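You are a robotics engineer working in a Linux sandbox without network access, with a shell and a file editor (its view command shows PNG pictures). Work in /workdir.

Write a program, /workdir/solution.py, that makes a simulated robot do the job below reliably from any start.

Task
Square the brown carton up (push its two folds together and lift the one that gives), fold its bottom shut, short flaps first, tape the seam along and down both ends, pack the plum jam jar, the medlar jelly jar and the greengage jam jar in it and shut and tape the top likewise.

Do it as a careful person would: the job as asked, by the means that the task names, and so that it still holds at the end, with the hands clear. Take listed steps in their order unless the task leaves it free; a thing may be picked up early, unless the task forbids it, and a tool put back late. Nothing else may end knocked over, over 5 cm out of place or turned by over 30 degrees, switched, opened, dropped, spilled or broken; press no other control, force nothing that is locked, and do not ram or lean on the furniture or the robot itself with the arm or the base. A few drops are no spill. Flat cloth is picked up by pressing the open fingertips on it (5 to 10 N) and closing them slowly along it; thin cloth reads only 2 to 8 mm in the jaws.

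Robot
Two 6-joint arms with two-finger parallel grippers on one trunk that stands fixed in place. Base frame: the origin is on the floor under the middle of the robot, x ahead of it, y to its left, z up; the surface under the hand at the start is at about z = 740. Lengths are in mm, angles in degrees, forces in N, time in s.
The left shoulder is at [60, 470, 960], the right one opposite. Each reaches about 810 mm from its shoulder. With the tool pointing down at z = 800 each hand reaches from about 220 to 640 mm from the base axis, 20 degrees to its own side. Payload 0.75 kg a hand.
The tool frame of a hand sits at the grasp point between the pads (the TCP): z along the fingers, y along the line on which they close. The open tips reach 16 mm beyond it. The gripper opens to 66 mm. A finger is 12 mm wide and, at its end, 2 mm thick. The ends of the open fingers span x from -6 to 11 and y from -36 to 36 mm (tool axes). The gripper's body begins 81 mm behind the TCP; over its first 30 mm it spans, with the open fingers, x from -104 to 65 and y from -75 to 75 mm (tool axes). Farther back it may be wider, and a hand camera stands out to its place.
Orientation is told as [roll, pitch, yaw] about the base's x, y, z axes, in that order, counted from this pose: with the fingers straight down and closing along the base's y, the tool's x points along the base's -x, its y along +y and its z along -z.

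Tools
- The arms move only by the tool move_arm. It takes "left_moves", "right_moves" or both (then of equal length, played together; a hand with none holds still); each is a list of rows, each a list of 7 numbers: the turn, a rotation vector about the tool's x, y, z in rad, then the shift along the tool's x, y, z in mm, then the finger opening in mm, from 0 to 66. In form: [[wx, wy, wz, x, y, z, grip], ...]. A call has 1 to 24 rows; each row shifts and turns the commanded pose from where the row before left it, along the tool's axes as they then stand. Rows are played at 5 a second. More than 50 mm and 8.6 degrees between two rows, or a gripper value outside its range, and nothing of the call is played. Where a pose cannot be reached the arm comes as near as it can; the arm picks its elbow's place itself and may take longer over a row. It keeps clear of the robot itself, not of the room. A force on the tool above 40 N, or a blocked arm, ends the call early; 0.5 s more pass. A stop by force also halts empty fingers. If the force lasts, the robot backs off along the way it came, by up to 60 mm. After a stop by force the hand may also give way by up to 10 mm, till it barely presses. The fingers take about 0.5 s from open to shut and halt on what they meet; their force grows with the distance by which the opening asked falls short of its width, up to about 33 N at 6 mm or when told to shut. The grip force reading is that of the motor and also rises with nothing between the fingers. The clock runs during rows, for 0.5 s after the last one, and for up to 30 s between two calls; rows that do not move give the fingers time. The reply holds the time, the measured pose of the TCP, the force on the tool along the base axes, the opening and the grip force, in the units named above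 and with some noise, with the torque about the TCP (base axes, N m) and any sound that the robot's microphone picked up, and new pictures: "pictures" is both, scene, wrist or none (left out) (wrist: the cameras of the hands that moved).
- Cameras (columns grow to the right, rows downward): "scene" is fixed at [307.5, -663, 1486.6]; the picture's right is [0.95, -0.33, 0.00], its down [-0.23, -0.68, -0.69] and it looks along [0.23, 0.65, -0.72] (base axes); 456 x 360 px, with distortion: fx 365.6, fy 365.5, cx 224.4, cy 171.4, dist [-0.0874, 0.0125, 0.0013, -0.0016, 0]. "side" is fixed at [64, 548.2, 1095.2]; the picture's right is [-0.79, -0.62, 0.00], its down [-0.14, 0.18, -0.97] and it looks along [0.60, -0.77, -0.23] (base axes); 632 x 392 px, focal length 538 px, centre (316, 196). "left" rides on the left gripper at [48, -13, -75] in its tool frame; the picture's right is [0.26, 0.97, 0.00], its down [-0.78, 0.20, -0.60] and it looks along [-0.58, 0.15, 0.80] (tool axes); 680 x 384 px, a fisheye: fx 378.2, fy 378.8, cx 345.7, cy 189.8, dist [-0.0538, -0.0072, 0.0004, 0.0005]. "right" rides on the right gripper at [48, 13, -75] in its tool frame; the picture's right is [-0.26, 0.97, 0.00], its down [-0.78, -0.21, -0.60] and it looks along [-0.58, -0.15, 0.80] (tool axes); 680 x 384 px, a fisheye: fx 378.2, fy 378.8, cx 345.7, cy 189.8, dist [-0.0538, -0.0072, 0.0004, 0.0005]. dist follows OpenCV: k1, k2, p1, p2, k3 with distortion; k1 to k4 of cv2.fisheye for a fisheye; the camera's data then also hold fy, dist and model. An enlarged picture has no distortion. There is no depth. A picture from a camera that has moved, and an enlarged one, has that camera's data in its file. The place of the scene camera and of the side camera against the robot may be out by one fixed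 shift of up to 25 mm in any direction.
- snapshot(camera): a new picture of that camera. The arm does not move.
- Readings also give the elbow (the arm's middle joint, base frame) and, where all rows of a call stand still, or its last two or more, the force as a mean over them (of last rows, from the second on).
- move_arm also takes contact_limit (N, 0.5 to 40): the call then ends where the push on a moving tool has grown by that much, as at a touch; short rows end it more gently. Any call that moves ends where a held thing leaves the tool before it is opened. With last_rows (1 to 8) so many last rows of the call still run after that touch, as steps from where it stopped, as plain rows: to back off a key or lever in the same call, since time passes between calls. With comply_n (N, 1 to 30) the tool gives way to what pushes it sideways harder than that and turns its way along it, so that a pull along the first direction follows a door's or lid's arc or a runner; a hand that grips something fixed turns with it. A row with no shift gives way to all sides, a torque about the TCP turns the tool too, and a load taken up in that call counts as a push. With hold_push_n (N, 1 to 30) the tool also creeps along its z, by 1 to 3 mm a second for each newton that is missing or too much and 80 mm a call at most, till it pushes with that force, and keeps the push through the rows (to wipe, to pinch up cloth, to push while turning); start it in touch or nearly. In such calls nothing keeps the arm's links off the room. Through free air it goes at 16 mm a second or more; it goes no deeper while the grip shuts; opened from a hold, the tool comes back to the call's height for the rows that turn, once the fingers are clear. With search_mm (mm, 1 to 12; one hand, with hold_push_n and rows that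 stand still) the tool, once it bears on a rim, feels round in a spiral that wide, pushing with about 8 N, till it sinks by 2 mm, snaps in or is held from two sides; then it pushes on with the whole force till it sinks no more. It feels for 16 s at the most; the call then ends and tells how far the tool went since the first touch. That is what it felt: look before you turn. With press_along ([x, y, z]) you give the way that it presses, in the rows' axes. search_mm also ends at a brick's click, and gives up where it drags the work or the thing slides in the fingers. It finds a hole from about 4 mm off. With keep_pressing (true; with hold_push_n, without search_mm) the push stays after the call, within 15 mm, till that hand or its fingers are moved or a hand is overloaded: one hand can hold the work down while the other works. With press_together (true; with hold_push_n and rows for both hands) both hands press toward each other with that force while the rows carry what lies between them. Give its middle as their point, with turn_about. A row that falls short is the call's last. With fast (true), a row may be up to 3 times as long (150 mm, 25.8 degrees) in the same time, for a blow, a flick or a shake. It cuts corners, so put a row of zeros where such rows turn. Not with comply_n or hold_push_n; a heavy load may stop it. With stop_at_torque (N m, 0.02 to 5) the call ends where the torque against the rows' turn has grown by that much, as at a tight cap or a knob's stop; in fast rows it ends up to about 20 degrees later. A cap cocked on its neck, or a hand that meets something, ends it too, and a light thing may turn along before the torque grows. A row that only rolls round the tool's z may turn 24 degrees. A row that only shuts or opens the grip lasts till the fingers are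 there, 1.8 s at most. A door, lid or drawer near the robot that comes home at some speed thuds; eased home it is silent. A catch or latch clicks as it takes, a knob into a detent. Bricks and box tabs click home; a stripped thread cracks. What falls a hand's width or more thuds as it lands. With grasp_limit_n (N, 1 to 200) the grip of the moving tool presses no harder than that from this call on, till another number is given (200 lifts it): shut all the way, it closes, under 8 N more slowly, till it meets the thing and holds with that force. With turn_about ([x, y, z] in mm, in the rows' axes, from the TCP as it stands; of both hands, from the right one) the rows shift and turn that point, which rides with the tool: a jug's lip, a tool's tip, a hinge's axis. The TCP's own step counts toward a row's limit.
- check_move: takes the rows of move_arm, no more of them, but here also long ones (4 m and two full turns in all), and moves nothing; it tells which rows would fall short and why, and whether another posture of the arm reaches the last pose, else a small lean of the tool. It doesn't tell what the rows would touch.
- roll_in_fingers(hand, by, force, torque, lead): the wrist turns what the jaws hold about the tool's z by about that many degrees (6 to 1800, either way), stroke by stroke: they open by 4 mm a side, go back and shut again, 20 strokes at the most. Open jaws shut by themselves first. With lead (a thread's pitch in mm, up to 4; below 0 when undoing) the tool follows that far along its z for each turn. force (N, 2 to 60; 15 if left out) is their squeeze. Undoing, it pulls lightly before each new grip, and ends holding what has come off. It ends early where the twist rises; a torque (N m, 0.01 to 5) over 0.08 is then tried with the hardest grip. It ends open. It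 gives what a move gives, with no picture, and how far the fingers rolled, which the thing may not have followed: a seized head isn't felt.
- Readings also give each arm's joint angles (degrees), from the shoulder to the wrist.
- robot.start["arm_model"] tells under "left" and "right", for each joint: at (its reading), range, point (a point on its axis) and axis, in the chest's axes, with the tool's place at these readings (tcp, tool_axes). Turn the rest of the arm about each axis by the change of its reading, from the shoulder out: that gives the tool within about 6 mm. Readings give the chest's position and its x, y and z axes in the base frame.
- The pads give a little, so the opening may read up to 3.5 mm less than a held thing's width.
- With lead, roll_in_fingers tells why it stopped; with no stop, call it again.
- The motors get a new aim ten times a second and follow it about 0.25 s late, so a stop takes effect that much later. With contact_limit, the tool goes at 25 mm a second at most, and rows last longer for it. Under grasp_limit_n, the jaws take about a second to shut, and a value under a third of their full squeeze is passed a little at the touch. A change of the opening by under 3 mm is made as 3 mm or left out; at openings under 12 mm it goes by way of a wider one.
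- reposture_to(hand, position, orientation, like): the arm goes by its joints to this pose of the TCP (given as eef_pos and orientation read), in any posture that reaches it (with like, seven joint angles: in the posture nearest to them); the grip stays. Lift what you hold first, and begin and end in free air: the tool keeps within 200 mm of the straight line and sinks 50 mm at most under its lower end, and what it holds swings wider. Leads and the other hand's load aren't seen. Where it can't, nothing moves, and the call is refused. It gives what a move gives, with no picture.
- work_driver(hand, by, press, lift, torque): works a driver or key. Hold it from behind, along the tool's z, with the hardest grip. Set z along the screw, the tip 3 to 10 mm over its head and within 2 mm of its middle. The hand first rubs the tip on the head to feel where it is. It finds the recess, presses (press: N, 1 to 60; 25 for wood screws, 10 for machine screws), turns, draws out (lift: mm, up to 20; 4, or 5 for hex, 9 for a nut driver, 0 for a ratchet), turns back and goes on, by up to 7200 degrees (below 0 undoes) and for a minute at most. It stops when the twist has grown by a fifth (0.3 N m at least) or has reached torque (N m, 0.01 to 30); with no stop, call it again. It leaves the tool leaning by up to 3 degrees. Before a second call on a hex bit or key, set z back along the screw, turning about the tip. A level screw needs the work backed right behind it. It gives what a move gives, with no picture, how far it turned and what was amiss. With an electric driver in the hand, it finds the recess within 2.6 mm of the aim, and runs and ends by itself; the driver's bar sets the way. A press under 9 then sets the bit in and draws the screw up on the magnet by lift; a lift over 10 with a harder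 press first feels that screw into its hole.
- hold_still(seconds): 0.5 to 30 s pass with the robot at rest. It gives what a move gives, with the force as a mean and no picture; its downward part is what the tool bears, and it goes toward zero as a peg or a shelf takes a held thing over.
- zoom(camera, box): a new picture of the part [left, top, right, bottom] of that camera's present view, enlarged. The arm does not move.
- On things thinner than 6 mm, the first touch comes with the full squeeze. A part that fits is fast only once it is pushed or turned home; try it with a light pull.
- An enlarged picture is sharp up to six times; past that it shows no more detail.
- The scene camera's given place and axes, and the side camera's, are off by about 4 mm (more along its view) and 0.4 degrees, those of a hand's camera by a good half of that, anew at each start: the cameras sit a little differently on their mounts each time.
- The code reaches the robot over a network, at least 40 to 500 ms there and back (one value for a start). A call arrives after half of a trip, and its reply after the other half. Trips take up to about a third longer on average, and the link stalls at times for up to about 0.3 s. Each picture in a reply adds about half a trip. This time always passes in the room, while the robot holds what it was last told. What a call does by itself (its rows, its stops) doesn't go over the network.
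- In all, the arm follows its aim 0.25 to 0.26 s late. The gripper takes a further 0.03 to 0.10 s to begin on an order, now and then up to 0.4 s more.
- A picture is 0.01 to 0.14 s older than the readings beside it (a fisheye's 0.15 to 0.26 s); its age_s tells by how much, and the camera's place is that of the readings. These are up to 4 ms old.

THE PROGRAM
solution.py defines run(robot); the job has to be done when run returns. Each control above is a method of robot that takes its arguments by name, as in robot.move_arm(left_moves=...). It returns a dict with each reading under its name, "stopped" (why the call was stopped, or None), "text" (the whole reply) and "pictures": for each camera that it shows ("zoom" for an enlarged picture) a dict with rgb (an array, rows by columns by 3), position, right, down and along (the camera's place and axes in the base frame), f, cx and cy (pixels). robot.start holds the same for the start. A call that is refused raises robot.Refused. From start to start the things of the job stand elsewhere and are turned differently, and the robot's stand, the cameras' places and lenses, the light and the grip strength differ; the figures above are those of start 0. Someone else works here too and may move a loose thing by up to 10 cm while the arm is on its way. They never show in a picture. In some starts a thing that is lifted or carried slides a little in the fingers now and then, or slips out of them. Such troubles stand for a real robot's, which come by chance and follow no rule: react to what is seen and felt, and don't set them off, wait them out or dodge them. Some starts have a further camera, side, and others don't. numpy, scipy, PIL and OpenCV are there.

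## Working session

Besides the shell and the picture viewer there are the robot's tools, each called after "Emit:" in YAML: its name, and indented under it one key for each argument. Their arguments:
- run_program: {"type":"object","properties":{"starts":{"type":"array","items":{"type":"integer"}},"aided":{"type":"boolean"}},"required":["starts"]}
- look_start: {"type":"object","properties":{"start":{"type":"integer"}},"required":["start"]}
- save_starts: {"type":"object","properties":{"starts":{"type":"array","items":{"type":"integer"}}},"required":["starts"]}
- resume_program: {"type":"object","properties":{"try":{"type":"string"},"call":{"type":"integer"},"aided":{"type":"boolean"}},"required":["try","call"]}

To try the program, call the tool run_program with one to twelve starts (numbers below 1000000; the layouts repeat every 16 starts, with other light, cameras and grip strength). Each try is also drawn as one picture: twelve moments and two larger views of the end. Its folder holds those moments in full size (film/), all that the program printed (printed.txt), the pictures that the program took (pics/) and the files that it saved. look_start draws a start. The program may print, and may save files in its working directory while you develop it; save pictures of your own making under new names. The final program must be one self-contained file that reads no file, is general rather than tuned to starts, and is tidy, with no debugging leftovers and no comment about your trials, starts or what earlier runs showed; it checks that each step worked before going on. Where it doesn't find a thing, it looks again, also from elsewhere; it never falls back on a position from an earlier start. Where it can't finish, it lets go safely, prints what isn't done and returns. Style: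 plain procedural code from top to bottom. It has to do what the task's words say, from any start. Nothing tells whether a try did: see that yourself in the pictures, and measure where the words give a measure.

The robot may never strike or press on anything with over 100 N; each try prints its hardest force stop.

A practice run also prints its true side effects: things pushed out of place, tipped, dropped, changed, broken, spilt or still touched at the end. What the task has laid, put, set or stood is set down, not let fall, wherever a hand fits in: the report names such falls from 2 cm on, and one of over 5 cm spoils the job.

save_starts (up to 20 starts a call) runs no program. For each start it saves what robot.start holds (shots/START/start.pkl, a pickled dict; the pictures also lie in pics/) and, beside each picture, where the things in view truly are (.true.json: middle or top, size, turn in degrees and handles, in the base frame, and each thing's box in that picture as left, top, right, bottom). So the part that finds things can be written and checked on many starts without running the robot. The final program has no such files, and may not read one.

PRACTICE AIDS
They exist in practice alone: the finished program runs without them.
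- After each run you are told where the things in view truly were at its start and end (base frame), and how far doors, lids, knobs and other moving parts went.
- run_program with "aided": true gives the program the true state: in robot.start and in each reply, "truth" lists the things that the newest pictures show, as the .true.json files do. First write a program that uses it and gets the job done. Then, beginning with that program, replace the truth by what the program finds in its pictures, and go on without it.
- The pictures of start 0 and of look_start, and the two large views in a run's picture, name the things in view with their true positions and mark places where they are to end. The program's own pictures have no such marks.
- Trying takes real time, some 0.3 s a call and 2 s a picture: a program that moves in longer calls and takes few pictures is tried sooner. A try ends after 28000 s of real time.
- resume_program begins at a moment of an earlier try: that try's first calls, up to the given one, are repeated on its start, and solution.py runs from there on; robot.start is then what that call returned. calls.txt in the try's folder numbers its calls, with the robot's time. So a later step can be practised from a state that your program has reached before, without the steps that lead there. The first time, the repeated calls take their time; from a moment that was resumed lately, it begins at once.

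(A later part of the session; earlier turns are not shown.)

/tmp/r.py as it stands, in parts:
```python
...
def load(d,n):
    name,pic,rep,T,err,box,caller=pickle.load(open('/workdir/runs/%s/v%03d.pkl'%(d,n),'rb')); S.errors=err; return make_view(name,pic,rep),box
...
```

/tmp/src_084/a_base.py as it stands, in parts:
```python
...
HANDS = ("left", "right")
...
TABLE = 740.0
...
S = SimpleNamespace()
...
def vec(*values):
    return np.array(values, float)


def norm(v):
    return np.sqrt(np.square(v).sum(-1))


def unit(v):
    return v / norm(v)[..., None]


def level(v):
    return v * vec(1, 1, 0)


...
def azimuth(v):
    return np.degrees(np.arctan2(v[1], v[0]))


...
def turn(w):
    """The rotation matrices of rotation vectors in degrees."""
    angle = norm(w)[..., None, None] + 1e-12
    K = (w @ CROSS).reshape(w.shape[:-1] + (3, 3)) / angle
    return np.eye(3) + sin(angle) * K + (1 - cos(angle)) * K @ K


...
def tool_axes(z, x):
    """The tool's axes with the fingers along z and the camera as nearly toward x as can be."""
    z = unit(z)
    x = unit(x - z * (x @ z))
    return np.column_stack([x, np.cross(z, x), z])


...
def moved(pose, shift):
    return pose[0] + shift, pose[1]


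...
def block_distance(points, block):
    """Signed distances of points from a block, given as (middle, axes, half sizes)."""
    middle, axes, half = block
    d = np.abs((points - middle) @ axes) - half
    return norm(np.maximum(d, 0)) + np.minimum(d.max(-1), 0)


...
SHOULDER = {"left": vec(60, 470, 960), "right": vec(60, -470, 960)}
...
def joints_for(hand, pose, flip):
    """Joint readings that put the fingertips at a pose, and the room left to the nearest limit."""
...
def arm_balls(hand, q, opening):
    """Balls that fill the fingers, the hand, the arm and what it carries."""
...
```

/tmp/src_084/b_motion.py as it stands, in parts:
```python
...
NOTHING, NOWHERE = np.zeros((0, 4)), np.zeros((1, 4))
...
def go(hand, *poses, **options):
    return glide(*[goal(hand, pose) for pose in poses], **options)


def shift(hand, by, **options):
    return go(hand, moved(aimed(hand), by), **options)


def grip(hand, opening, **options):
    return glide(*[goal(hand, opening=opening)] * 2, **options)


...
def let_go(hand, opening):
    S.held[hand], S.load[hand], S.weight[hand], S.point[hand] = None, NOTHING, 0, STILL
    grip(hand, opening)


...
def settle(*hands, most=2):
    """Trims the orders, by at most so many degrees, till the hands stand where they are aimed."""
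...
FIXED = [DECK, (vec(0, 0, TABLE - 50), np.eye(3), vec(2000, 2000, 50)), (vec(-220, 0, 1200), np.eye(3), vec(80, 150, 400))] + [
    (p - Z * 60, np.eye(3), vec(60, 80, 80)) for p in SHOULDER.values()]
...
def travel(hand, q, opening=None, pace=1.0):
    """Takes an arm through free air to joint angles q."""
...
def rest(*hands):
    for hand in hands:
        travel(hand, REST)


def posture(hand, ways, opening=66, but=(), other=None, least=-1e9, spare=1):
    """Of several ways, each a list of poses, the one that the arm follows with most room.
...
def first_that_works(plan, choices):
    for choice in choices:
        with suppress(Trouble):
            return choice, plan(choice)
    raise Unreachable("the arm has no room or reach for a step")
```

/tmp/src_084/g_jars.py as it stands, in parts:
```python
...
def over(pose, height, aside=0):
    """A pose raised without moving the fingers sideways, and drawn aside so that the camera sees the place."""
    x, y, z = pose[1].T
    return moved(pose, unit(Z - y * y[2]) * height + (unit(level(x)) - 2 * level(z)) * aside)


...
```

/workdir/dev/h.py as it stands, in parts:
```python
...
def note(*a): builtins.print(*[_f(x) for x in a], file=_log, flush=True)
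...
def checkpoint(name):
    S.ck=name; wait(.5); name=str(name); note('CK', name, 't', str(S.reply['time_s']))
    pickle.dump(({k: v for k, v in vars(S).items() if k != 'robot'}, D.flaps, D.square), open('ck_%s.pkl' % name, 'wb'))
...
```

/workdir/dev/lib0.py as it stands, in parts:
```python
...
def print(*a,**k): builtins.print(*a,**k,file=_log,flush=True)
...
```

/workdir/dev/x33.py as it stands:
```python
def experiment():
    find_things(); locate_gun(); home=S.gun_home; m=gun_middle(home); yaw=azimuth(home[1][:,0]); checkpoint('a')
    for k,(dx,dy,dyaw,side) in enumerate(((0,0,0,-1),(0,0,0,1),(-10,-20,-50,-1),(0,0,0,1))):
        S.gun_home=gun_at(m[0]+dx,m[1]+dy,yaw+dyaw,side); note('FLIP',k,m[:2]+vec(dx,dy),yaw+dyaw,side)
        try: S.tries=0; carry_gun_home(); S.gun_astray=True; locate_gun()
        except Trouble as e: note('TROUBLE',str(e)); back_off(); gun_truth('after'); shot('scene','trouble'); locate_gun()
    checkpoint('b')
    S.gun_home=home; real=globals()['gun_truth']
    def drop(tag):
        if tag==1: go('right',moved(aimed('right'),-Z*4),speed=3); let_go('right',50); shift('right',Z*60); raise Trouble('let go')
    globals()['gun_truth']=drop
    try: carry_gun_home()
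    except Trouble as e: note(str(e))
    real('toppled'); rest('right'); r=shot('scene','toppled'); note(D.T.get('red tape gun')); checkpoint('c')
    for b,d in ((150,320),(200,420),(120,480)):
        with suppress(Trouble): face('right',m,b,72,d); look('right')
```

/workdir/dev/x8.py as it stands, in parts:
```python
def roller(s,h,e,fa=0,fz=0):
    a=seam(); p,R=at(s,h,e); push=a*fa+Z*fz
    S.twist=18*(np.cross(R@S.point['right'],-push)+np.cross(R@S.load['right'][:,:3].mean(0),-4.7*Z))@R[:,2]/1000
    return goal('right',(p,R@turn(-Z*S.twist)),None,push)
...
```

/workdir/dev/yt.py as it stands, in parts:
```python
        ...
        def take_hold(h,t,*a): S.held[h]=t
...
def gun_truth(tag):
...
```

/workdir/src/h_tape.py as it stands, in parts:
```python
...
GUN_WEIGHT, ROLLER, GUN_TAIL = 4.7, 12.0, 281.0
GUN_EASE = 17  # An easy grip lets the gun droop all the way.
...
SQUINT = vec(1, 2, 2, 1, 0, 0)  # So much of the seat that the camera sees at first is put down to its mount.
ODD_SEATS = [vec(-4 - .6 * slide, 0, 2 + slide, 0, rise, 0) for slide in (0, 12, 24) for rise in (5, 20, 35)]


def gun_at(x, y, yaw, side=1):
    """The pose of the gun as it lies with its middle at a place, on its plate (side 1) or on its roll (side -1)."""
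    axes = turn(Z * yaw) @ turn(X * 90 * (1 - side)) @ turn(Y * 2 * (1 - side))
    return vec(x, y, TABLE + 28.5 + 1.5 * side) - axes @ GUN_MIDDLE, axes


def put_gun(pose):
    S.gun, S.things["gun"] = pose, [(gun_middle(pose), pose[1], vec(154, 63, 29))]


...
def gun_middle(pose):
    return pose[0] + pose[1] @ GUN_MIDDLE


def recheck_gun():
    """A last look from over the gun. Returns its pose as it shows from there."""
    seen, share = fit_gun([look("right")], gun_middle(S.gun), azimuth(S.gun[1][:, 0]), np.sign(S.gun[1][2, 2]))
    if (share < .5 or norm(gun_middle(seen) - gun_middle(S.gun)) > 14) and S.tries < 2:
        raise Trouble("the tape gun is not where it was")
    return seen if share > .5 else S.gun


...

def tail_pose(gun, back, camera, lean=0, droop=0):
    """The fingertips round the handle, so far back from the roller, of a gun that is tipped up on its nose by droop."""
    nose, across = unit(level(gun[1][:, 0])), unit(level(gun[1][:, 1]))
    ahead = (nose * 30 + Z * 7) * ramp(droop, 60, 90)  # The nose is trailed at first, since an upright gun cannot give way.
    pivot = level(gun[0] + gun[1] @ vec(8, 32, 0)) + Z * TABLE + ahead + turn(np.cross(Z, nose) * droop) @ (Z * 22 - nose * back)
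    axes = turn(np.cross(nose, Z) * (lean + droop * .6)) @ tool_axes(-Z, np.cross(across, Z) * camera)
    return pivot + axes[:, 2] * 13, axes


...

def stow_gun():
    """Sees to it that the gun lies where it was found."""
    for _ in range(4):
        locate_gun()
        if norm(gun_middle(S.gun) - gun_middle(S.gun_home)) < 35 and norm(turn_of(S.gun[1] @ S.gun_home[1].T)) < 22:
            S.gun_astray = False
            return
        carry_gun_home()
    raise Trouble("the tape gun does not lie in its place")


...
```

```bash
cd /workdir; cat dev/ed.py; python3 - <<'EOF'
s=open('src/h_tape.py').read()
a=s.index('def tail_pose('); b=s.index('def stow_gun(')
new='''def tail_pose(gun, back, camera, lean=0, droop=0, rise=0):
    """The fingertips round the handle, so far back from the roller, of a gun that is tipped up on its nose by droop."""
    nose, across = unit(level(gun[1][:, 0])), unit(level(gun[1][:, 1]))
    pivot = level(gun[0] + gun[1] @ vec(8, 32, 0)) + Z * (TABLE + rise) + turn(np.cross(Z, nose) * droop) @ (Z * 22 - nose * back)
    axes = turn(np.cross(nose, Z) * lean) @ tool_axes(-Z, np.cross(across, Z) * camera)
    return pivot + axes[:, 2] * 13, axes


def carry_gun_home():
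    """Lifts the gun by its handle till it hangs, and lays it down in its place. Held by the very tail, it can be turned over."""
    def plan(choice):
        back, camera, lean, swing = choice
        side = np.sign((S.gun_home if back == GUN_TAIL else S.gun)[1][2, 2])
        home = gun_at(*gun_middle(S.gun_home)[:2], azimuth(S.gun_home[1][:, 0]) + swing, side)
        grasp = tail_pose(S.gun, back, camera, lean)
        out = level(grasp[0] - SHOULDER["right"])
        hang = level(SHOULDER["right"]) + unit(out) * np.clip(norm(out), 300, 440) + Z * (TABLE + back + 30), tail_pose(S.gun, back, camera)[1]
        down = [tail_pose(home, back, camera, *step[:3]) for step in GUN_LAYING]
        return (posture("right", [[moved(grasp, Z * 90), grasp, hang]], 50, but=["gun"], least=0, spare=4)[1], hang,
                posture("right", [down], 22, but=["gun"], least=0, spare=4)[1], down, home)

    rest("left")
    choices = [(back, camera, lean, swing) for back in (GUN_TAIL, 250, 220) for lean in (0, 20, -20, 40, -40)
               for camera in (1, -1) for swing in (0, 15, -15)]
    (back, camera, lean, _), (first, hang, second, down, home) = first_that_works(plan, choices)
    note("carry", back, camera, lean, _)  #D
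    travel("right", first, 50)
    grasp = tail_pose(recheck_gun(), back, camera, lean)
    go("right", moved(grasp, Z * 50))
    settle("right")
    go("right", grasp, speed=10)
    settle("right")
    take_hold("right", "tape gun", GUN_EASE)
    del S.things["gun"]
    S.weight["right"], S.load["right"] = GUN_WEIGHT, NOWHERE
    try:
        go("right", moved(grasp, Z * 100), hang, speed=10)
        gun_truth("lifted")  #D
        grip("right", 0, grasp_limit_n=GUN_EASE * 1.3)
        S.load["right"] = np.array([(0, 0, back - up, radius) for up, radius in ((200, 25), (126, 75), (50, 45))], float)
        travel("right", second, pace=.5)
        settle("right")
        gun_truth("hang")  #D
        for pose, step in zip(down[1:], GUN_LAYING[1:]):
            S.weight["right"] = GUN_WEIGHT * step[3]
            if not go("right", pose, speed=8):
                break
            gun_truth(step[1])  #D
    finally:
        S.weight["right"] = 0
    let_go("right", 50)
    shift("right", Z * 100)
    put_gun(home)


'''
s=s[:a]+new+s[b:]
s=s.replace('''for rise in (5, 20, 35)]
''','''for rise in (5, 20, 35)]

# To lay a hanging gun down: the hand's lean, the gun's droop, its height and the share of its weight that the hand bears.
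# The hand turns as the nose comes down, and so sends it forward. Set down upright, the gun would jam on its roller.
GUN_LAYING = ((0, 72, 55, 1), (25, 72, 45, 1), (42, 72, 18, 1), (50, 62, 0, .5), (40, 46, 0, .3), (25, 30, 0, .3),
              (12, 15, 0, .2), (0, 2.5, 0, 0))
''')
open('src/h_tape.py','w').write(s)
s=open('dev/x33.py').read()
s=s[:s.index("    checkpoint('b')")]
open('dev/x34.py','w').write(s)
EOF
grep -n "ramp" src/*.py | head -3; python3 dev/mk.py yt,x34; cat dev/dr.sh
```

```text
def sub(f,a,b,n=1):
    f='/workdir/'+(f if '/' in f else [x for x in __import__('glob').glob('src/*.py',root_dir='/workdir') if x[4:].startswith(f)][0])
    s=open(f).read(); assert s.count(a)>=1,(f,a); assert n==0 or s.count(a)==n,(f,a,s.count(a)); open(f,'w').write(s.replace(a,b))
src/c_vision.py:135:def ramp(v, low, high):
src/c_vision.py:162:    glow, washed = red + yellow - (255 - smooth[..., 0]) * .003, 1 + ramp(smooth[..., 0], 205, 260)  # Bright colours come out paler.
src/c_vision.py:163:    burnt = ramp(smooth, 246, 256)  # What a channel has lost where it is at its top is guessed from the others.
for s in ${@:-0 6 13 14}; do echo == $s; python3 dev/dry.py 063_start$s 2>&1 | grep -E "HIT|posture|Trouble|Error|REACH|line " | sed -E 's/. carton:-[0-9]+ //g' | grep -E "^HIT (. |arms)|^[^H]" | cut -c1-130 | sort | uniq -c | sort -rn | head -24; done
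```

Emit:
run_program:
  starts: [1000,6,23,15]
  aided: true

```text
start 1000: the program ran to its end; ended at 412 s after 217 calls; force stops 0; side effects: none; picture: runs/086_start1000/film.png
truly, at the start (base frame, mm): brown carton middle [244.0, -193.0, 742.0], turned -90.0 degrees; plum jam jar middle [376.0, -17.0, 772.0], turned 174.0 degrees; brown carton inside top [202.0, -193.0, 813.0], turned -90.0 degrees; medlar jelly jar middle [478.0, 169.0, 772.0], turned -24.0 degrees; greengage jam jar middle [324.0, 157.0, 772.0], turned -11.0 degrees; brown carton back top flap middle [329.0, -332.0, 751.0], turned to 0.0 degrees (shut 90.0, open 0.0); brown carton front top flap middle [328.0, -192.0, 742.0], turned to 0.0 degrees (shut 90.0, open 0.0); brown carton left top flap middle [324.0, -162.0, 748.0], turned to 0.0 degrees (shut 90.0, open 0.0); brown carton back wall middle [245.0, -333.0, 751.0], turned to 178.0 degrees (shut 90.0, open 0.0); brown carton left wall middle [244.0, -163.0, 748.0], turned to 2.0 degrees (shut 90.0, open 0.0); brown carton back bottom flap middle [161.0, -333.0, 751.0], turned to 0.0 degrees (shut 90.0, open 0.0); brown carton left bottom flap middle [164.0, -163.0, 748.0], turned to 0.0 degrees (shut 90.0, open 0.0); brown carton front bottom flap middle [160.0, -193.0, 742.0], turned to 0.0 degrees (shut 90.0, open 0.0); red tape gun middle [419.0, -515.0, 769.0], turned 22.0 degrees; leaflet middle [729.0, -209.0, 873.0], turned -93.0 degrees
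truly, at the end (base frame, mm): brown carton middle [243.0, -189.0, 742.0], turned -88.0 degrees; plum jam jar middle [376.0, -17.0, 772.0], turned 174.0 degrees; brown carton inside top [201.0, -191.0, 813.0], turned -88.0 degrees; medlar jelly jar middle [478.0, 169.0, 772.0], turned -24.0 degrees; greengage jam jar middle [324.0, 157.0, 772.0], turned -11.0 degrees; red tape gun middle [411.0, -514.0, 767.0], turned 23.0 degrees; brown carton right wall middle [247.0, -360.0, 744.0], turned to 2.0 degrees (shut 90.0, open 0.0); brown carton back top flap middle [330.0, -327.0, 751.0], turned to 0.0 degrees (shut 90.0, open 0.0); brown carton back wall middle [246.0, -329.0, 751.0], turned to 178.0 degrees (shut 90.0, open 0.0); brown carton back bottom flap middle [163.0, -331.0, 751.0], turned to 0.0 degrees (shut 90.0, open 0.0)
truly, parts that move: brown carton back top flap turns from 90 (shut) to 0 (open) degrees: 0 at the start, 0 to 0 on the way, 0 at the end; brown carton front top flap turns from 90 (shut) to 0 (open) degrees: 0 at the start, 0 to 0 on the way, 0 at the end; brown carton left top flap turns from 90 (shut) to 0 (open) degrees: 0 at the start, 0 to 0 on the way, 0 at the end; brown carton back wall turns from 90 (shut) to 0 (open) degrees: 178 at the start, 178 to 178 on the way, 178 at the end; brown carton left wall turns from 90 (shut) to 0 (open) degrees: 2 at the start, 2 to 2 on the way, 2 at the end; brown carton back bottom flap turns from 90 (shut) to 0 (open) degrees: 0 at the start, 0 to 0 on the way, 0 at the end; brown carton left bottom flap turns from 90 (shut) to 0 (open) degrees: 0 at the start, 0 to 0 on the way, 0 at the end; brown carton front bottom flap turns from 90 (shut) to 0 (open) degrees: 0 at the start, 0 to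 0 on the way, -0 at the end

start 6: the program ran to its end; ended at 333 s after 216 calls; force stops 0; side effects: none; picture: runs/086_start6/film.png
truly, at the start (base frame, mm): brown carton middle [268.0, -156.0, 742.0], turned -92.0 degrees; plum jam jar middle [379.0, 238.0, 772.0], turned -120.0 degrees; brown carton inside top [226.0, -154.0, 813.0], turned -92.0 degrees; medlar jelly jar middle [323.0, 158.0, 772.0], turned -87.0 degrees; greengage jam jar middle [417.0, 37.0, 772.0], turned 110.0 degrees; brown carton left top flap middle [349.0, -129.0, 748.0], turned to 0.0 degrees (shut 90.0, open 0.0); brown carton left wall middle [270.0, -126.0, 748.0], turned to 2.0 degrees (shut 90.0, open 0.0); brown carton front top flap middle [352.0, -159.0, 742.0], turned to 0.0 degrees (shut 90.0, open 0.0); brown carton left bottom flap middle [190.0, -122.0, 748.0], turned to 0.0 degrees (shut 90.0, open 0.0); brown carton back top flap middle [347.0, -299.0, 751.0], turned to 0.0 degrees (shut 90.0, open 0.0); brown carton back wall middle [263.0, -295.0, 751.0], turned to 178.0 degrees (shut 90.0, open 0.0); brown carton front bottom flap middle [185.0, -152.0, 742.0], turned to 0.0 degrees (shut 90.0, open 0.0); brown carton right top flap middle [342.0, -329.0, 744.0], turned to -0.0 degrees (shut 90.0, open 0.0); brown carton right wall middle [262.0, -326.0, 744.0], turned to 2.0 degrees (shut 90.0, open 0.0); leaflet middle [610.0, -202.0, 873.0], turned -86.0 degrees; brown carton back bottom flap middle [179.0, -292.0, 751.0], turned to 0.0 degrees (shut 90.0, open 0.0)
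truly, at the end (base frame, mm): brown carton middle [268.0, -156.0, 742.0], turned -92.0 degrees; plum jam jar middle [379.0, 238.0, 772.0], turned -120.0 degrees; brown carton inside top [226.0, -154.0, 813.0], turned -92.0 degrees; medlar jelly jar middle [323.0, 158.0, 772.0], turned -87.0 degrees; greengage jam jar middle [417.0, 37.0, 772.0], turned 110.0 degrees; red tape gun middle [485.0, -508.0, 769.0], turned 3.0 degrees; brown carton right top flap middle [342.0, -329.0, 744.0], turned to -0.0 degrees (shut 90.0, open 0.0); brown carton back top flap middle [347.0, -299.0, 751.0], turned to 0.0 degrees (shut 90.0, open 0.0); brown carton right wall middle [262.0, -326.0, 744.0], turned to 2.0 degrees (shut 90.0, open 0.0); brown carton back wall middle [263.0, -295.0, 751.0], turned to 178.0 degrees (shut 90.0, open 0.0); leaflet middle [610.0, -202.0, 873.0], turned -86.0 degrees; brown carton right bottom flap middle [182.0, -322.0, 744.0], turned to -0.0 degrees (shut 90.0, open 0.0); brown carton back bottom flap middle [179.0, -292.0, 751.0], turned to 0.0 degrees (shut 90.0, open 0.0); brown carton front top flap middle [352.0, -159.0, 742.0], turned to 0.0 degrees (shut 90.0, open 0.0); brown carton left top flap middle [349.0, -129.0, 748.0], turned to 0.0 degrees (shut 90.0, open 0.0); brown carton left wall middle [270.0, -126.0, 748.0], turned to 2.0 degrees (shut 90.0, open 0.0)
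truly, parts that move: brown carton left top flap turns from 90 (shut) to 0 (open) degrees: 0 at the start, 0 to 0 on the way, 0 at the end; brown carton left wall turns from 90 (shut) to 0 (open) degrees: 2 at the start, 2 to 2 on the way, 2 at the end; brown carton front top flap turns from 90 (shut) to 0 (open) degrees: 0 at the start, 0 to 0 on the way, 0 at the end; brown carton left bottom flap turns from 90 (shut) to 0 (open) degrees: 0 at the start, 0 to 0 on the way, 0 at the end; brown carton back top flap turns from 90 (shut) to 0 (open) degrees: 0 at the start, 0 to 0 on the way, 0 at the end; brown carton back wall turns from 90 (shut) to 0 (open) degrees: 178 at the start, 178 to 178 on the way, 178 at the end; brown carton front bottom flap turns from 90 (shut) to 0 (open) degrees: 0 at the start, 0 to 0 on the way, 0 at the end; brown carton right top flap turns from 90 (shut) to 0 (open) degrees: -0 at the start, -0 to -0 on the way, -0 at the end

start 23: the program ran to its end; ended at 429 s after 215 calls; force stops 0; side effects: none; picture: runs/086_start23/film.png
truly, at the start (base frame, mm): plum jam jar middle [353.0, 208.0, 772.0], turned -123.0 degrees; brown carton inside top [455.0, -174.0, 813.0], turned -118.0 degrees; medlar jelly jar middle [597.0, -11.0, 772.0], turned 117.0 degrees; greengage jam jar middle [318.0, 62.0, 772.0], turned 75.0 degrees; brown carton back bottom flap middle [352.0, -278.0, 751.0], turned to 0.0 degrees (shut 90.0, open 0.0); brown carton front bottom flap middle [418.0, -155.0, 742.0], turned to 0.0 degrees (shut 90.0, open 0.0); brown carton left bottom flap middle [436.0, -130.0, 748.0], turned to 0.0 degrees (shut 90.0, open 0.0); brown carton right bottom flap middle [342.0, -307.0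, 744.0], turned to -0.0 degrees (shut 90.0, open 0.0); brown carton back wall middle [426.0, -318.0, 751.0], turned to 178.0 degrees (shut 90.0, open 0.0); brown carton left wall middle [506.0, -168.0, 748.0], turned to 2.0 degrees (shut 90.0, open 0.0); brown carton back top flap middle [500.0, -357.0, 751.0], turned to 0.0 degrees (shut 90.0, open 0.0); brown carton left top flap middle [577.0, -205.0, 748.0], turned to 0.0 degrees (shut 90.0, open 0.0); brown carton front top flap middle [566.0, -234.0, 742.0], turned to 0.0 degrees (shut 90.0, open 0.0)
truly, at the end (base frame, mm): plum jam jar middle [353.0, 208.0, 772.0], turned -123.0 degrees; brown carton inside top [455.0, -174.0, 813.0], turned -118.0 degrees; medlar jelly jar middle [597.0, -11.0, 772.0], turned 117.0 degrees; greengage jam jar middle [318.0, 62.0, 772.0], turned 75.0 degrees; red tape gun middle [492.0, -612.0, 769.0], turned 16.0 degrees; brown carton right top flap middle [483.0, -382.0, 744.0], turned to -0.0 degrees (shut 90.0, open 0.0); brown carton back top flap middle [500.0, -357.0, 751.0], turned to 0.0 degrees (shut 90.0, open 0.0); brown carton right wall middle [412.0, -344.0, 744.0], turned to 2.0 degrees (shut 90.0, open 0.0); brown carton back wall middle [426.0, -318.0, 751.0], turned to 178.0 degrees (shut 90.0, open 0.0); brown carton right bottom flap middle [342.0, -307.0, 744.0], turned to -0.0 degrees (shut 90.0, open 0.0); brown carton back bottom flap middle [352.0, -278.0, 751.0], turned to 0.0 degrees (shut 90.0, open 0.0); brown carton front top flap middle [566.0, -234.0, 742.0], turned to 0.0 degrees (shut 90.0, open 0.0)
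truly, parts that move: brown carton back bottom flap turns from 90 (shut) to 0 (open) degrees: 0 at the start, 0 to 0 on the way, 0 at the end; brown carton front bottom flap turns from 90 (shut) to 0 (open) degrees: 0 at the start, 0 to 0 on the way, 0 at the end; brown carton left bottom flap turns from 90 (shut) to 0 (open) degrees: 0 at the start, 0 to 0 on the way, 0 at the end; brown carton right bottom flap turns from 90 (shut) to 0 (open) degrees: -0 at the start, -0 to -0 on the way, -0 at the end; brown carton back wall turns from 90 (shut) to 0 (open) degrees: 178 at the start, 178 to 178 on the way, 178 at the end; brown carton left wall turns from 90 (shut) to 0 (open) degrees: 2 at the start, 2 to 2 on the way, 2 at the end; brown carton back top flap turns from 90 (shut) to 0 (open) degrees: 0 at the start, 0 to 0 on the way, 0 at the end; brown carton left top flap turns from 90 (shut) to 0 (open) degrees: 0 at the start, 0 to 0 on the way, 0 at the end

start 15: the program ran to its end; ended at 292 s after 159 calls; force stops 0; side effects: none; picture: runs/086_start15/film.png
truly, at the start (base frame, mm): brown carton middle [305.0, -30.0, 742.0], turned -90.0 degrees; plum jam jar middle [423.0, 109.0, 772.0], turned -175.0 degrees; brown carton inside top [263.0, -30.0, 813.0], turned -90.0 degrees; medlar jelly jar middle [442.0, 321.0, 772.0], turned -161.0 degrees; greengage jam jar middle [529.0, 125.0, 772.0], turned -35.0 degrees; brown carton left wall middle [305.0, 0.0, 748.0], turned to 2.0 degrees (shut 90.0, open 0.0); brown carton left bottom flap middle [225.0, 0.0, 748.0], turned to 0.0 degrees (shut 90.0, open 0.0); brown carton front bottom flap middle [221.0, -30.0, 742.0], turned to 0.0 degrees (shut 90.0, open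 0.0); brown carton back wall middle [305.0, -170.0, 751.0], turned to 178.0 degrees (shut 90.0, open 0.0); brown carton back bottom flap middle [221.0, -170.0, 751.0], turned to 0.0 degrees (shut 90.0, open 0.0); brown carton left top flap middle [385.0, 0.0, 748.0], turned to 0.0 degrees (shut 90.0, open 0.0); brown carton front top flap middle [389.0, -30.0, 742.0], turned to 0.0 degrees (shut 90.0, open 0.0); brown carton right wall middle [305.0, -200.0, 744.0], turned to 2.0 degrees (shut 90.0, open 0.0); brown carton back top flap middle [389.0, -170.0, 751.0], turned to 0.0 degrees (shut 90.0, open 0.0); brown carton right bottom flap middle [225.0, -200.0, 744.0], turned to -0.0 degrees (shut 90.0, open 0.0); brown carton right top flap middle [385.0, -200.0, 744.0], turned to -0.0 degrees (shut 90.0, open 0.0)
truly, at the end (base frame, mm): plum jam jar middle [423.0, 109.0, 772.0], turned -175.0 degrees; brown carton inside top [263.0, -30.0, 813.0], turned -90.0 degrees; medlar jelly jar middle [442.0, 321.0, 772.0], turned -161.0 degrees; greengage jam jar middle [529.0, 125.0, 772.0], turned -35.0 degrees; red tape gun middle [389.0, -441.0, 769.0], turned 10.0 degrees; brown carton right wall middle [305.0, -200.0, 744.0], turned to 2.0 degrees (shut 90.0, open 0.0); brown carton right top flap middle [385.0, -200.0, 744.0], turned to -0.0 degrees (shut 90.0, open 0.0); brown carton right bottom flap middle [225.0, -200.0, 744.0], turned to -0.0 degrees (shut 90.0, open 0.0); brown carton back wall middle [305.0, -170.0, 751.0], turned to 178.0 degrees (shut 90.0, open 0.0); brown carton back top flap middle [389.0, -170.0, 751.0], turned to 0.0 degrees (shut 90.0, open 0.0); brown carton back bottom flap middle [221.0, -170.0, 751.0], turned to 0.0 degrees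 (shut 90.0, open 0.0)
truly, parts that move: brown carton left wall turns from 90 (shut) to 0 (open) degrees: 2 at the start, 2 to 2 on the way, 2 at the end; brown carton left bottom flap turns from 90 (shut) to 0 (open) degrees: 0 at the start, 0 to 0 on the way, 0 at the end; brown carton front bottom flap turns from 90 (shut) to 0 (open) degrees: 0 at the start, 0 to 0 on the way, 0 at the end; brown carton back wall turns from 90 (shut) to 0 (open) degrees: 178 at the start, 178 to 178 on the way, 178 at the end; brown carton back bottom flap turns from 90 (shut) to 0 (open) degrees: 0 at the start, 0 to 0 on the way, 0 at the end; brown carton left top flap turns from 90 (shut) to 0 (open) degrees: 0 at the start, 0 to 0 on the way, 0 at the end; brown carton front top flap turns from 90 (shut) to 0 (open) degrees: 0 at the start, 0 to 0 on the way, 0 at the end; brown carton right wall turns from 90 (shut) to 0 (open) degrees: 2 at the start, 2 to 2 on the way, 2 at the end
```

```bash
cd /workdir; for s in 1000 6 23 15; do echo == $s; grep -E "FLIP|carry|TROUBLE|STOP|  gun " runs/086_start$s/log.txt | awk '/^  gun/{for(i=1;i<=NF;i++) if($i=="tilt") printf "%s:%s ", $2, $(i+1); next}{printf "\n%s ", $0}'; echo; done
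```

```text
== 1000

FLIP 0 (420 -508) 24 -1 
carry 281 1 0 0 lifted:91 hang:93 72:103 72:108 62:127 46:141 30:156 15:171 2.5:176 
FLIP 1 (420 -508) 24 1 
carry 281 1 0 0 lifted:93 hang:92 72:78 72:75 62:60 46:41 30:25 15:10 2.5:6 
FLIP 2 (410 -528) -26 -1 
carry 281 1 0 0 lifted:89 hang:90 72:104 72:104 62:122 46:139 30:155 15:170 2.5:176 
FLIP 3 (420 -508) 24 1 
carry 250 1 0 0 lifted:95 hang:95 72:103 72:105 62:115 46:134 30:151 15:167 2.5:179 
== 6

FLIP 0 (474 -510) 2.3 -1 
carry 281 1 0 0 lifted:85 hang:85 72:110 72:111 62:126 46:141 30:156 15:171 2.5:176 
FLIP 1 (474 -510) 2.3 1 
carry 281 1 0 0 lifted:99 hang:98 72:74 72:71 62:59 46:41 30:26 15:11 2.5:3 
FLIP 2 (464 -530) -48 -1 
carry 281 1 0 0 lifted:82 hang:83 72:107 72:110 62:124 46:140 30:156 15:171 2.5:176 
FLIP 3 (474 -510) 2.3 1 
carry 281 1 0 0 lifted:97 hang:97 72:72 72:71 62:60 46:42 30:26 15:11 2.5:4 
== 23

FLIP 0 (478 -606) 1.7 -1 
carry 281 1 0 0 lifted:85 hang:87 72:105 72:106 62:120 46:138 30:154 15:169 2.5:176 
FLIP 1 (478 -606) 1.7 1 
carry 281 1 0 15 lifted:97 hang:96 72:72 72:72 62:61 46:42 30:27 15:11 2.5:2 
FLIP 2 (468 -626) -48 -1 
carry 281 1 0 -15 lifted:86 hang:87 72:111 72:108 62:122 46:139 30:154 15:170 2.5:176 
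FLIP 3 (478 -606) 1.7 1 
carry 281 1 0 15 lifted:98 hang:96 72:76 72:75 62:66 46:46 30:29 15:13 2.5:0 
== 15

FLIP 0 (400 -439) 10.3 -1 
carry 281 1 0 0 
STOP (right hand out of reach, approached as far as the arm can: row 2 (row 2: the arm would meet the robot's body; short by 10.0 mm and 0.0 degrees)) 
TROUBLE the fingers have missed the tape gun 
FLIP 1 (400 -439) 10.3 1 
carry 281 1 0 15 
STOP (right hand out of reach, approached as far as the arm can: row 2 (row 2: the arm would meet the robot's body; short by 9.0 mm and 0.0 degrees)) 
TROUBLE the fingers have missed the tape gun 
FLIP 2 (390 -459) -40 -1 
carry 281 1 0 0 
STOP (right hand out of reach, approached as far as the arm can: row 2 (row 2: the arm would meet the robot's body; short by 10.0 mm and 0.0 degrees)) 
TROUBLE the tape gun has slipped out of the fingers 
FLIP 3 (400 -439) 10.3 1 
carry 281 1 0 15 
STOP (right hand out of reach, approached as far as the arm can: row 2 (row 2: the arm would meet the robot's body; short by 10.0 mm and 0.0 degrees)) 
TROUBLE the fingers have missed the tape gun 
```

```bash
cd /workdir; cat dev/lib.py; grep -n "FLIP 0" -A12 runs/086_start15/log.txt | cut -c1-200; cat > /tmp/t1.py <<'EOF'
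exec(open('/workdir/dev/lib.py').read())
S.errors={h:np.zeros((3,6)) for h in HANDS}; S.load={h:NOTHING for h in HANDS}
for name,g in (('15',gun_at(400,-439,10.3)),('1000',gun_at(420,-508,24)),('1000b',gun_at(410,-528,-26,-1))):
  for back in (281,250):
   for camera in (1,-1):
    for lean in (0,20,-20,-40):
        p=tail_pose(g,back,camera,lean)
        for flip in (1,-1):
            q,room=joints_for('right',p,flip)
            if room<4: continue
            b=arm_balls('right',q,50)
            print(name,back,camera,lean,flip,np.round(q),'room',round(room),[ (round(float((block_distance(b[:,:3],B)-b[:,3]).min())),int((block_distance(b[:,:3],B)-b[:,3]).argmin())) for B in (FIXED[0],FIXED[4])])
EOF
python3 /tmp/t1.py
```

```text
import glob,pickle,sys
exec(''.join(open(f).read() for f in sorted(glob.glob('/workdir/src/[a-y]_*.py'))))
def note(*a): pass
from PIL import Image
np.set_printoptions(precision=1,suppress=True,linewidth=150)
S.errors={h:np.zeros((3,6)) for h in HANDS}; S.load={h:np.zeros((0,4)) for h in HANDS}; S.things={}
def refresh(v):
    "recompute the colour measures of an old view"
    import inspect
    pic=dict(rgb=v.rgb,position=v.position,right=v.axes[:,0],down=v.axes[:,1],along=v.axes[:,2],f=1,cx=0,cy=0)
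    rep=pickle.load(open('/workdir/shots/0/start.pkl','rb')); w=make_view('scene',pic,rep); v.tones=w.tones; v.light=w.light; return v
_h=open('/workdir/dev/h.py').read(); D=SimpleNamespace(last={},T={},flaps={},square=90.,fake=True)
exec(_h[_h.index('def true_box'):_h.index('def truth')])
8:FLIP 0 (400 -439) 10.3 -1
9-carry 281 1 0 0
10-gun (396 -441 10.3) (-4.4 -2.5 0.08) 1 (389 -441 769) 10
11-STOP (right hand out of reach, approached as far as the arm can: row 2 (row 2: the arm would meet the robot's body; short by 10.0 mm and 0.0 degrees))
12-hold tape gun 30 (0.13 -0.04 -0.45)
13-TROUBLE the fingers have missed the tape gun
14-  gun after unseen
15-gun (400 -438 10.2) (-0.48 4.4 -1.8) 0.99 (389 -441 769) 10
16-   score 0.82 1
17-gun (399 -494 364) (23 8.3 7.6) 0.3 (389 -441 769) 10
18-   score 0.43 -1
19-FLIP 1 (400 -439) 10.3 1
20-carry 281 1 0 15
15 281 1 0 1 [ -3.   9. 151.   0.  20. 166.] room 9 [(22, 23), (35, 22)]
15 281 1 20 1 [-10.   8. 164. 148.  13.  12.] room 10 [(-16, 23), (0, 22)]
15 281 1 20 -1 [ -10.    8.  164.  -32.  -13. -168.] room 7 [(-16, 23), (0, 22)]
15 281 -1 0 1 [ -3.  10. 150.  -0.  20. -13.] room 17 [(15, 28), (83, 28)]
15 281 -1 20 1 [  -9.    8.  163.  146.   12. -165.] room 9 [(-11, 28), (46, 30)]
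15 281 -1 20 -1 [ -9.   8. 163. -34. -12.  15.] room 9 [(-11, 28), (46, 30)]
15 281 -1 -20 1 [  0.  19. 136.  -5.  45.  -6.] room 42 [(48, 28), (94, 39)]
15 281 -1 -40 1 [  2.  32. 122.  -6.  66.  -4.] room 38 [(67, 0), (83, 39)]
15 250 1 0 1 [ -1.  12. 145.   0.  23. 168.] room 7 [(27, 22), (65, 22)]
15 250 1 20 1 [ -6.  10. 158. 143.   9.  21.] room 6 [(-16, 23), (30, 22)]
15 250 1 20 -1 [  -6.   10.  158.  -37.   -9. -159.] room 6 [(-16, 23), (30, 22)]
15 250 -1 0 1 [ -1.  13. 144.  -0.  24. -12.] room 21 [(45, 28), (100, 39)]
15 250 -1 20 1 [  -6.   10.  157.  139.    8. -155.] room 5 [(20, 28), (74, 30)]
15 250 -1 20 -1 [ -6.  10. 157. -41.  -8.  25.] room 5 [(20, 28), (74, 30)]
15 250 -1 -20 1 [  1.  22. 129.  -4.  48.  -6.] room 45 [(77, 28), (91, 39)]
15 250 -1 -40 1 [  3.  34. 115.  -5.  71.  -4.] room 36 [(97, 0), (81, 39)]
1000 281 1 0 1 [-25.  15. 139.   0.  26. 131.] room 23 [(31, 22), (89, 22)]
1000 281 1 20 1 [-38.  14. 147.  64.  20.  57.] room 17 [(-16, 22), (72, 22)]
1000 281 1 20 -1 [ -38.   14.  147. -116.  -20. -123.] room 17 [(-16, 22), (72, 22)]
1000 281 1 -20 1 [-15.  22. 128. -17.  47. 155.] room 20 [(75, 22), (90, 39)]
1000 281 1 -20 -1 [-15.  22. 128. 163. -47. -25.] room 12 [(75, 22), (90, 39)]
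1000 281 1 -40 1 [ -9.  33. 116. -22.  67. 163.] room 12 [(95, 10), (81, 39)]
1000 281 1 -40 -1 [ -9.  33. 116. 158. -67. -17.] room 17 [(95, 10), (81, 39)]
1000 281 -1 0 1 [-24.  15. 138.  -0.  26. -48.] room 23 [(49, 28), (97, 39)]
1000 281 -1 20 1 [ -37.   14.  147.   63.   20. -121.] room 17 [(25, 28), (87, 31)]
1000 281 -1 20 -1 [ -37.   14.  147. -117.  -20.   59.] room 17 [(25, 28), (87, 31)]
1000 281 -1 -20 1 [-15.  23. 127. -17.  47. -25.] room 44 [(79, 28), (89, 39)]
1000 281 -1 -20 -1 [-15.  23. 127. 163. -47. 155.] room 12 [(79, 28), (89, 39)]
1000 281 -1 -40 1 [ -9.  34. 115. -22.  67. -17.] room 36 [(95, 0), (80, 39)]
1000 281 -1 -40 -1 [ -9.  34. 115. 158. -67. 163.] room 12 [(95, 0), (80, 39)]
1000 250 1 0 1 [-20.  17. 135.   0.  28. 136.] room 25 [(49, 22), (95, 39)]
1000 250 1 20 1 [-31.  16. 144.  63.  18.  65.] room 15 [(1, 22), (86, 22)]
1000 250 1 20 -1 [ -31.   16.  144. -117.  -18. -115.] room 15 [(1, 22), (86, 22)]
1000 250 1 -20 1 [-12.  25. 123. -15.  50. 156.] room 19 [(97, 22), (88, 39)]
1000 250 1 -20 -1 [-12.  25. 123. 165. -50. -24.] room 10 [(97, 22), (88, 39)]
1000 250 1 -40 1 [ -7.  36. 110. -20.  71. 162.] room 13 [(123, 10), (79, 39)]
1000 250 1 -40 -1 [ -7.  36. 110. 160. -71. -18.] room 15 [(123, 10), (79, 39)]
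1000 250 -1 0 1 [-19.  18. 134.  -0.  29. -43.] room 26 [(77, 28), (94, 39)]
1000 250 -1 20 1 [ -30.   15.  143.   61.   18. -113.] room 15 [(54, 28), (96, 39)]
1000 250 -1 20 -1 [ -30.   15.  143. -119.  -18.   67.] room 15 [(54, 28), (96, 39)]
1000 250 -1 -20 1 [-11.  26. 122. -15.  50. -24.] room 44 [(107, 28), (87, 39)]
1000 250 -1 -20 -1 [-11.  26. 122. 165. -50. 156.] room 10 [(107, 28), (87, 39)]
1000 250 -1 -40 1 [ -6.  37. 109. -20.  71. -17.] room 33 [(123, 0), (79, 39)]
1000 250 -1 -40 -1 [ -6.  37. 109. 160. -71. 163.] room 12 [(123, 0), (79, 39)]
1000b 281 1 0 1 [  4.  12. 145.   0.  23.  30.] room 20 [(53, 28), (101, 39)]
1000b 281 1 20 1 [ 15.  10. 156. -97.  13. 136.] room 10 [(30, 28), (75, 30)]
1000b 281 1 20 -1 [ 15.  10. 156.  83. -13. -44.] room 10 [(30, 28), (75, 30)]
1000b 281 1 -20 1 [ -3.  21. 132.  11.  46.  15.] room 43 [(79, 14), (92, 39)]
1000b 281 1 -20 -1 [  -3.   21.  132. -169.  -46. -165.] room 6 [(79, 14), (92, 39)]
1000b 281 1 -40 1 [ -6.  33. 118.  13.  68.  10.] room 37 [(86, 9), (81, 39)]
1000b 281 1 -40 -1 [  -6.   33.  118. -167.  -68. -170.] room 5 [(86, 9), (81, 39)]
1000b 281 -1 0 1 [   5.   12.  146.   -0.   23. -149.] room 20 [(27, 23), (66, 23)]
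1000b 281 -1 20 1 [  16.   10.  157. -100.   13.  -40.] room 10 [(-16, 22), (34, 23)]
1000b 281 -1 20 -1 [ 16.  10. 157.  80. -13. 140.] room 10 [(-16, 22), (34, 23)]
1000b 281 -1 -20 1 [  -2.   20.  133.   11.   46. -165.] room 10 [(70, 23), (92, 39)]
1000b 281 -1 -20 -1 [  -2.   20.  133. -169.  -46.   15.] room 6 [(70, 23), (92, 39)]
1000b 281 -1 -40 1 [  -6.   32.  119.   14.   68. -170.] room 5 [(86, 1), (82, 39)]
1000b 281 -1 -40 -1 [  -6.   32.  119. -166.  -68.   10.] room 9 [(86, 1), (82, 39)]
1000b 250 1 0 1 [  1.  15. 139.   0.  26.  27.] room 23 [(80, 28), (98, 39)]
1000b 250 1 20 1 [  9.  12. 151. -89.  11. 123.] room 8 [(58, 28), (98, 31)]
1000b 250 1 20 -1 [  9.  12. 151.  91. -11. -57.] room 8 [(58, 28), (98, 31)]
1000b 250 1 -20 1 [ -5.  24. 125.   9.  50.  14.] room 46 [(107, 14), (89, 39)]
1000b 250 1 -20 -1 [  -5.   24.  125. -171.  -50. -166.] room 4 [(107, 14), (89, 39)]
1000b 250 1 -40 1 [ -8.  36. 111.  12.  72.  10.] room 34 [(114, 9), (79, 39)]
1000b 250 1 -40 -1 [  -8.   36.  111. -168.  -72. -170.] room 5 [(114, 9), (79, 39)]
1000b 250 -1 0 1 [   1.   14.  140.   -0.   26. -153.] room 22 [(44, 23), (94, 23)]
1000b 250 -1 20 1 [ 10.  12. 152. -93.  12. -52.] room 9 [(-5, 23), (62, 23)]
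1000b 250 -1 20 -1 [ 10.  12. 152.  87. -12. 128.] room 9 [(-5, 23), (62, 23)]
1000b 250 -1 -20 1 [  -4.   23.  126.   10.   50. -166.] room 9 [(91, 23), (90, 39)]
1000b 250 -1 -20 -1 [  -4.   23.  126. -170.  -50.   14.] room 5 [(91, 23), (90, 39)]
1000b 250 -1 -40 1 [  -8.   35.  112.   12.   72. -170.] room 5 [(114, 1), (80, 39)]
1000b 250 -1 -40 -1 [  -8.   35.  112. -168.  -72.   10.] room 7 [(114, 1), (80, 39)]
```

```bash
cd /workdir; grep -n "FLIP 2" -A60 runs/086_start1000/log.txt | cut -c1-160 | grep -v "  gun "
```

```text
42:FLIP 2 (410 -528) -26 -1
43-carry 281 1 0 0
44-gun (420 -509 24) (-3.7 -1.1 -0.49) 1 (420 -515 769) 23
45-hold tape gun 22 (2.2 1.3 1.2)
55-gun (323 -529 150) (-8 3.8 -2) 0.43 (414 -527 767) -27
56-   score 0.23 1
57-gun (419 -525 335) (0.4 -1 -1.5) 0.9 (414 -527 767) -27
58-   score 0.84 -1
59-FLIP 3 (420 -508) 24 1
60-carry 250 1 0 0
61-gun (424 -530 -27) (5.2 -4.5 -1.8) 0.64 (413 -526 767) -27
62-hold tape gun 22 (0.88 0.76 -0.45)
72-gun (457 -470 246) (4.1 6.5 -1.9) 0.49 (411 -514 767) 23
73-   score 0.26 1
74-gun (416 -515 19.4) (3.9 -6.2 -0.61) 0.46 (411 -514 767) 23
75-   score 0.7 -1
76-gun (243 -594 208) (-13.6 6 -4.3) 0.56 (411 -514 767) 23
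77-   score 0.26 1
78-gun (415 -510 24) (-1.1 -1.7 -0.43) 0.76 (411 -514 767) 23
79-   score 0.8 -1
```

```bash
cd /workdir; ls runs/086_start1000/*.pkl | head -30; grep -n "def checkpoint" -A12 dev/h.py; grep -n "def resumed" -A16 dev/h.py
```

```text
runs/086_start1000/ck_a.pkl
runs/086_start1000/servo.pkl
runs/086_start1000/v001.pkl
runs/086_start1000/v002.pkl
runs/086_start1000/v003.pkl
runs/086_start1000/v004.pkl
runs/086_start1000/v005.pkl
runs/086_start1000/v006.pkl
runs/086_start1000/v007.pkl
runs/086_start1000/v008.pkl
runs/086_start1000/v009.pkl
runs/086_start1000/v010.pkl
runs/086_start1000/v011.pkl
runs/086_start1000/v012.pkl
runs/086_start1000/v013.pkl
runs/086_start1000/v014.pkl
runs/086_start1000/v015.pkl
runs/086_start1000/v016.pkl
runs/086_start1000/v017.pkl
runs/086_start1000/v018.pkl
runs/086_start1000/v019.pkl
runs/086_start1000/v020.pkl
runs/086_start1000/v021.pkl
runs/086_start1000/v022.pkl
runs/086_start1000/v023.pkl
runs/086_start1000/v024.pkl
runs/086_start1000/v025.pkl
runs/086_start1000/v026.pkl
47:def checkpoint(name):
48-    S.ck=name; wait(.5); name=str(name); note('CK', name, 't', str(S.reply['time_s']))
49-    pickle.dump(({k: v for k, v in vars(S).items() if k != 'robot'}, D.flaps, D.square), open('ck_%s.pkl' % name, 'wb'))
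50-def keep(name, obj):
51-    if not D.fake: pickle.dump(obj, open(name + '.pkl', 'wb'))
52-_play0=play; SERVO=[]
53-def play(track, **o):
54-    r=_play0(track, **o); who=sys._getframe(1).f_code.co_name
55-    if r: SERVO.extend((who,h,S.aim[h],S.lead[h],S.trim[h].copy(),S.joints[h],S.reply[h+'_ft_force'],S.push[h],S.reply[h+'_wrist_torque'],S.command[h]) for h in track[0])
56-    return r
57-def look(name):
58-    wait(.5); r=S.robot.snapshot(camera=name); v=make_view(name,r['pictures'][name],S.reply); D.n+=1
59-    D.last={**(D.last if D.n-getattr(D,'lastn',0)==1 else {}),**{t['name']:t for t in r.get('truth') or []}}; D.lastn=D.n
63:def resumed():
64-    if not STATE: return 0
65-    s, D.flaps, D.square = pickle.loads(base64.b64decode(my_state()[0])); vars(S).update(s); take(S.robot.start); return S.ck
66-_run=run
67-def run(robot):
68-    try:
69-        S.robot=robot
70-        if STATE and my_state()[1]: globals()['experiment']=globals()[my_state()[1]]
71-        if 'experiment' in globals(): begin(robot); S.tries=0; resumed(); experiment()
72-        else: _run(robot)
73-    except Exception: note(*[l.strip() for l in traceback.format_exc().split('\n') if l.strip(' ~^')][-9:]) if not D.fake else traceback.print_exc()
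74-    keep('servo',SERVO)
```

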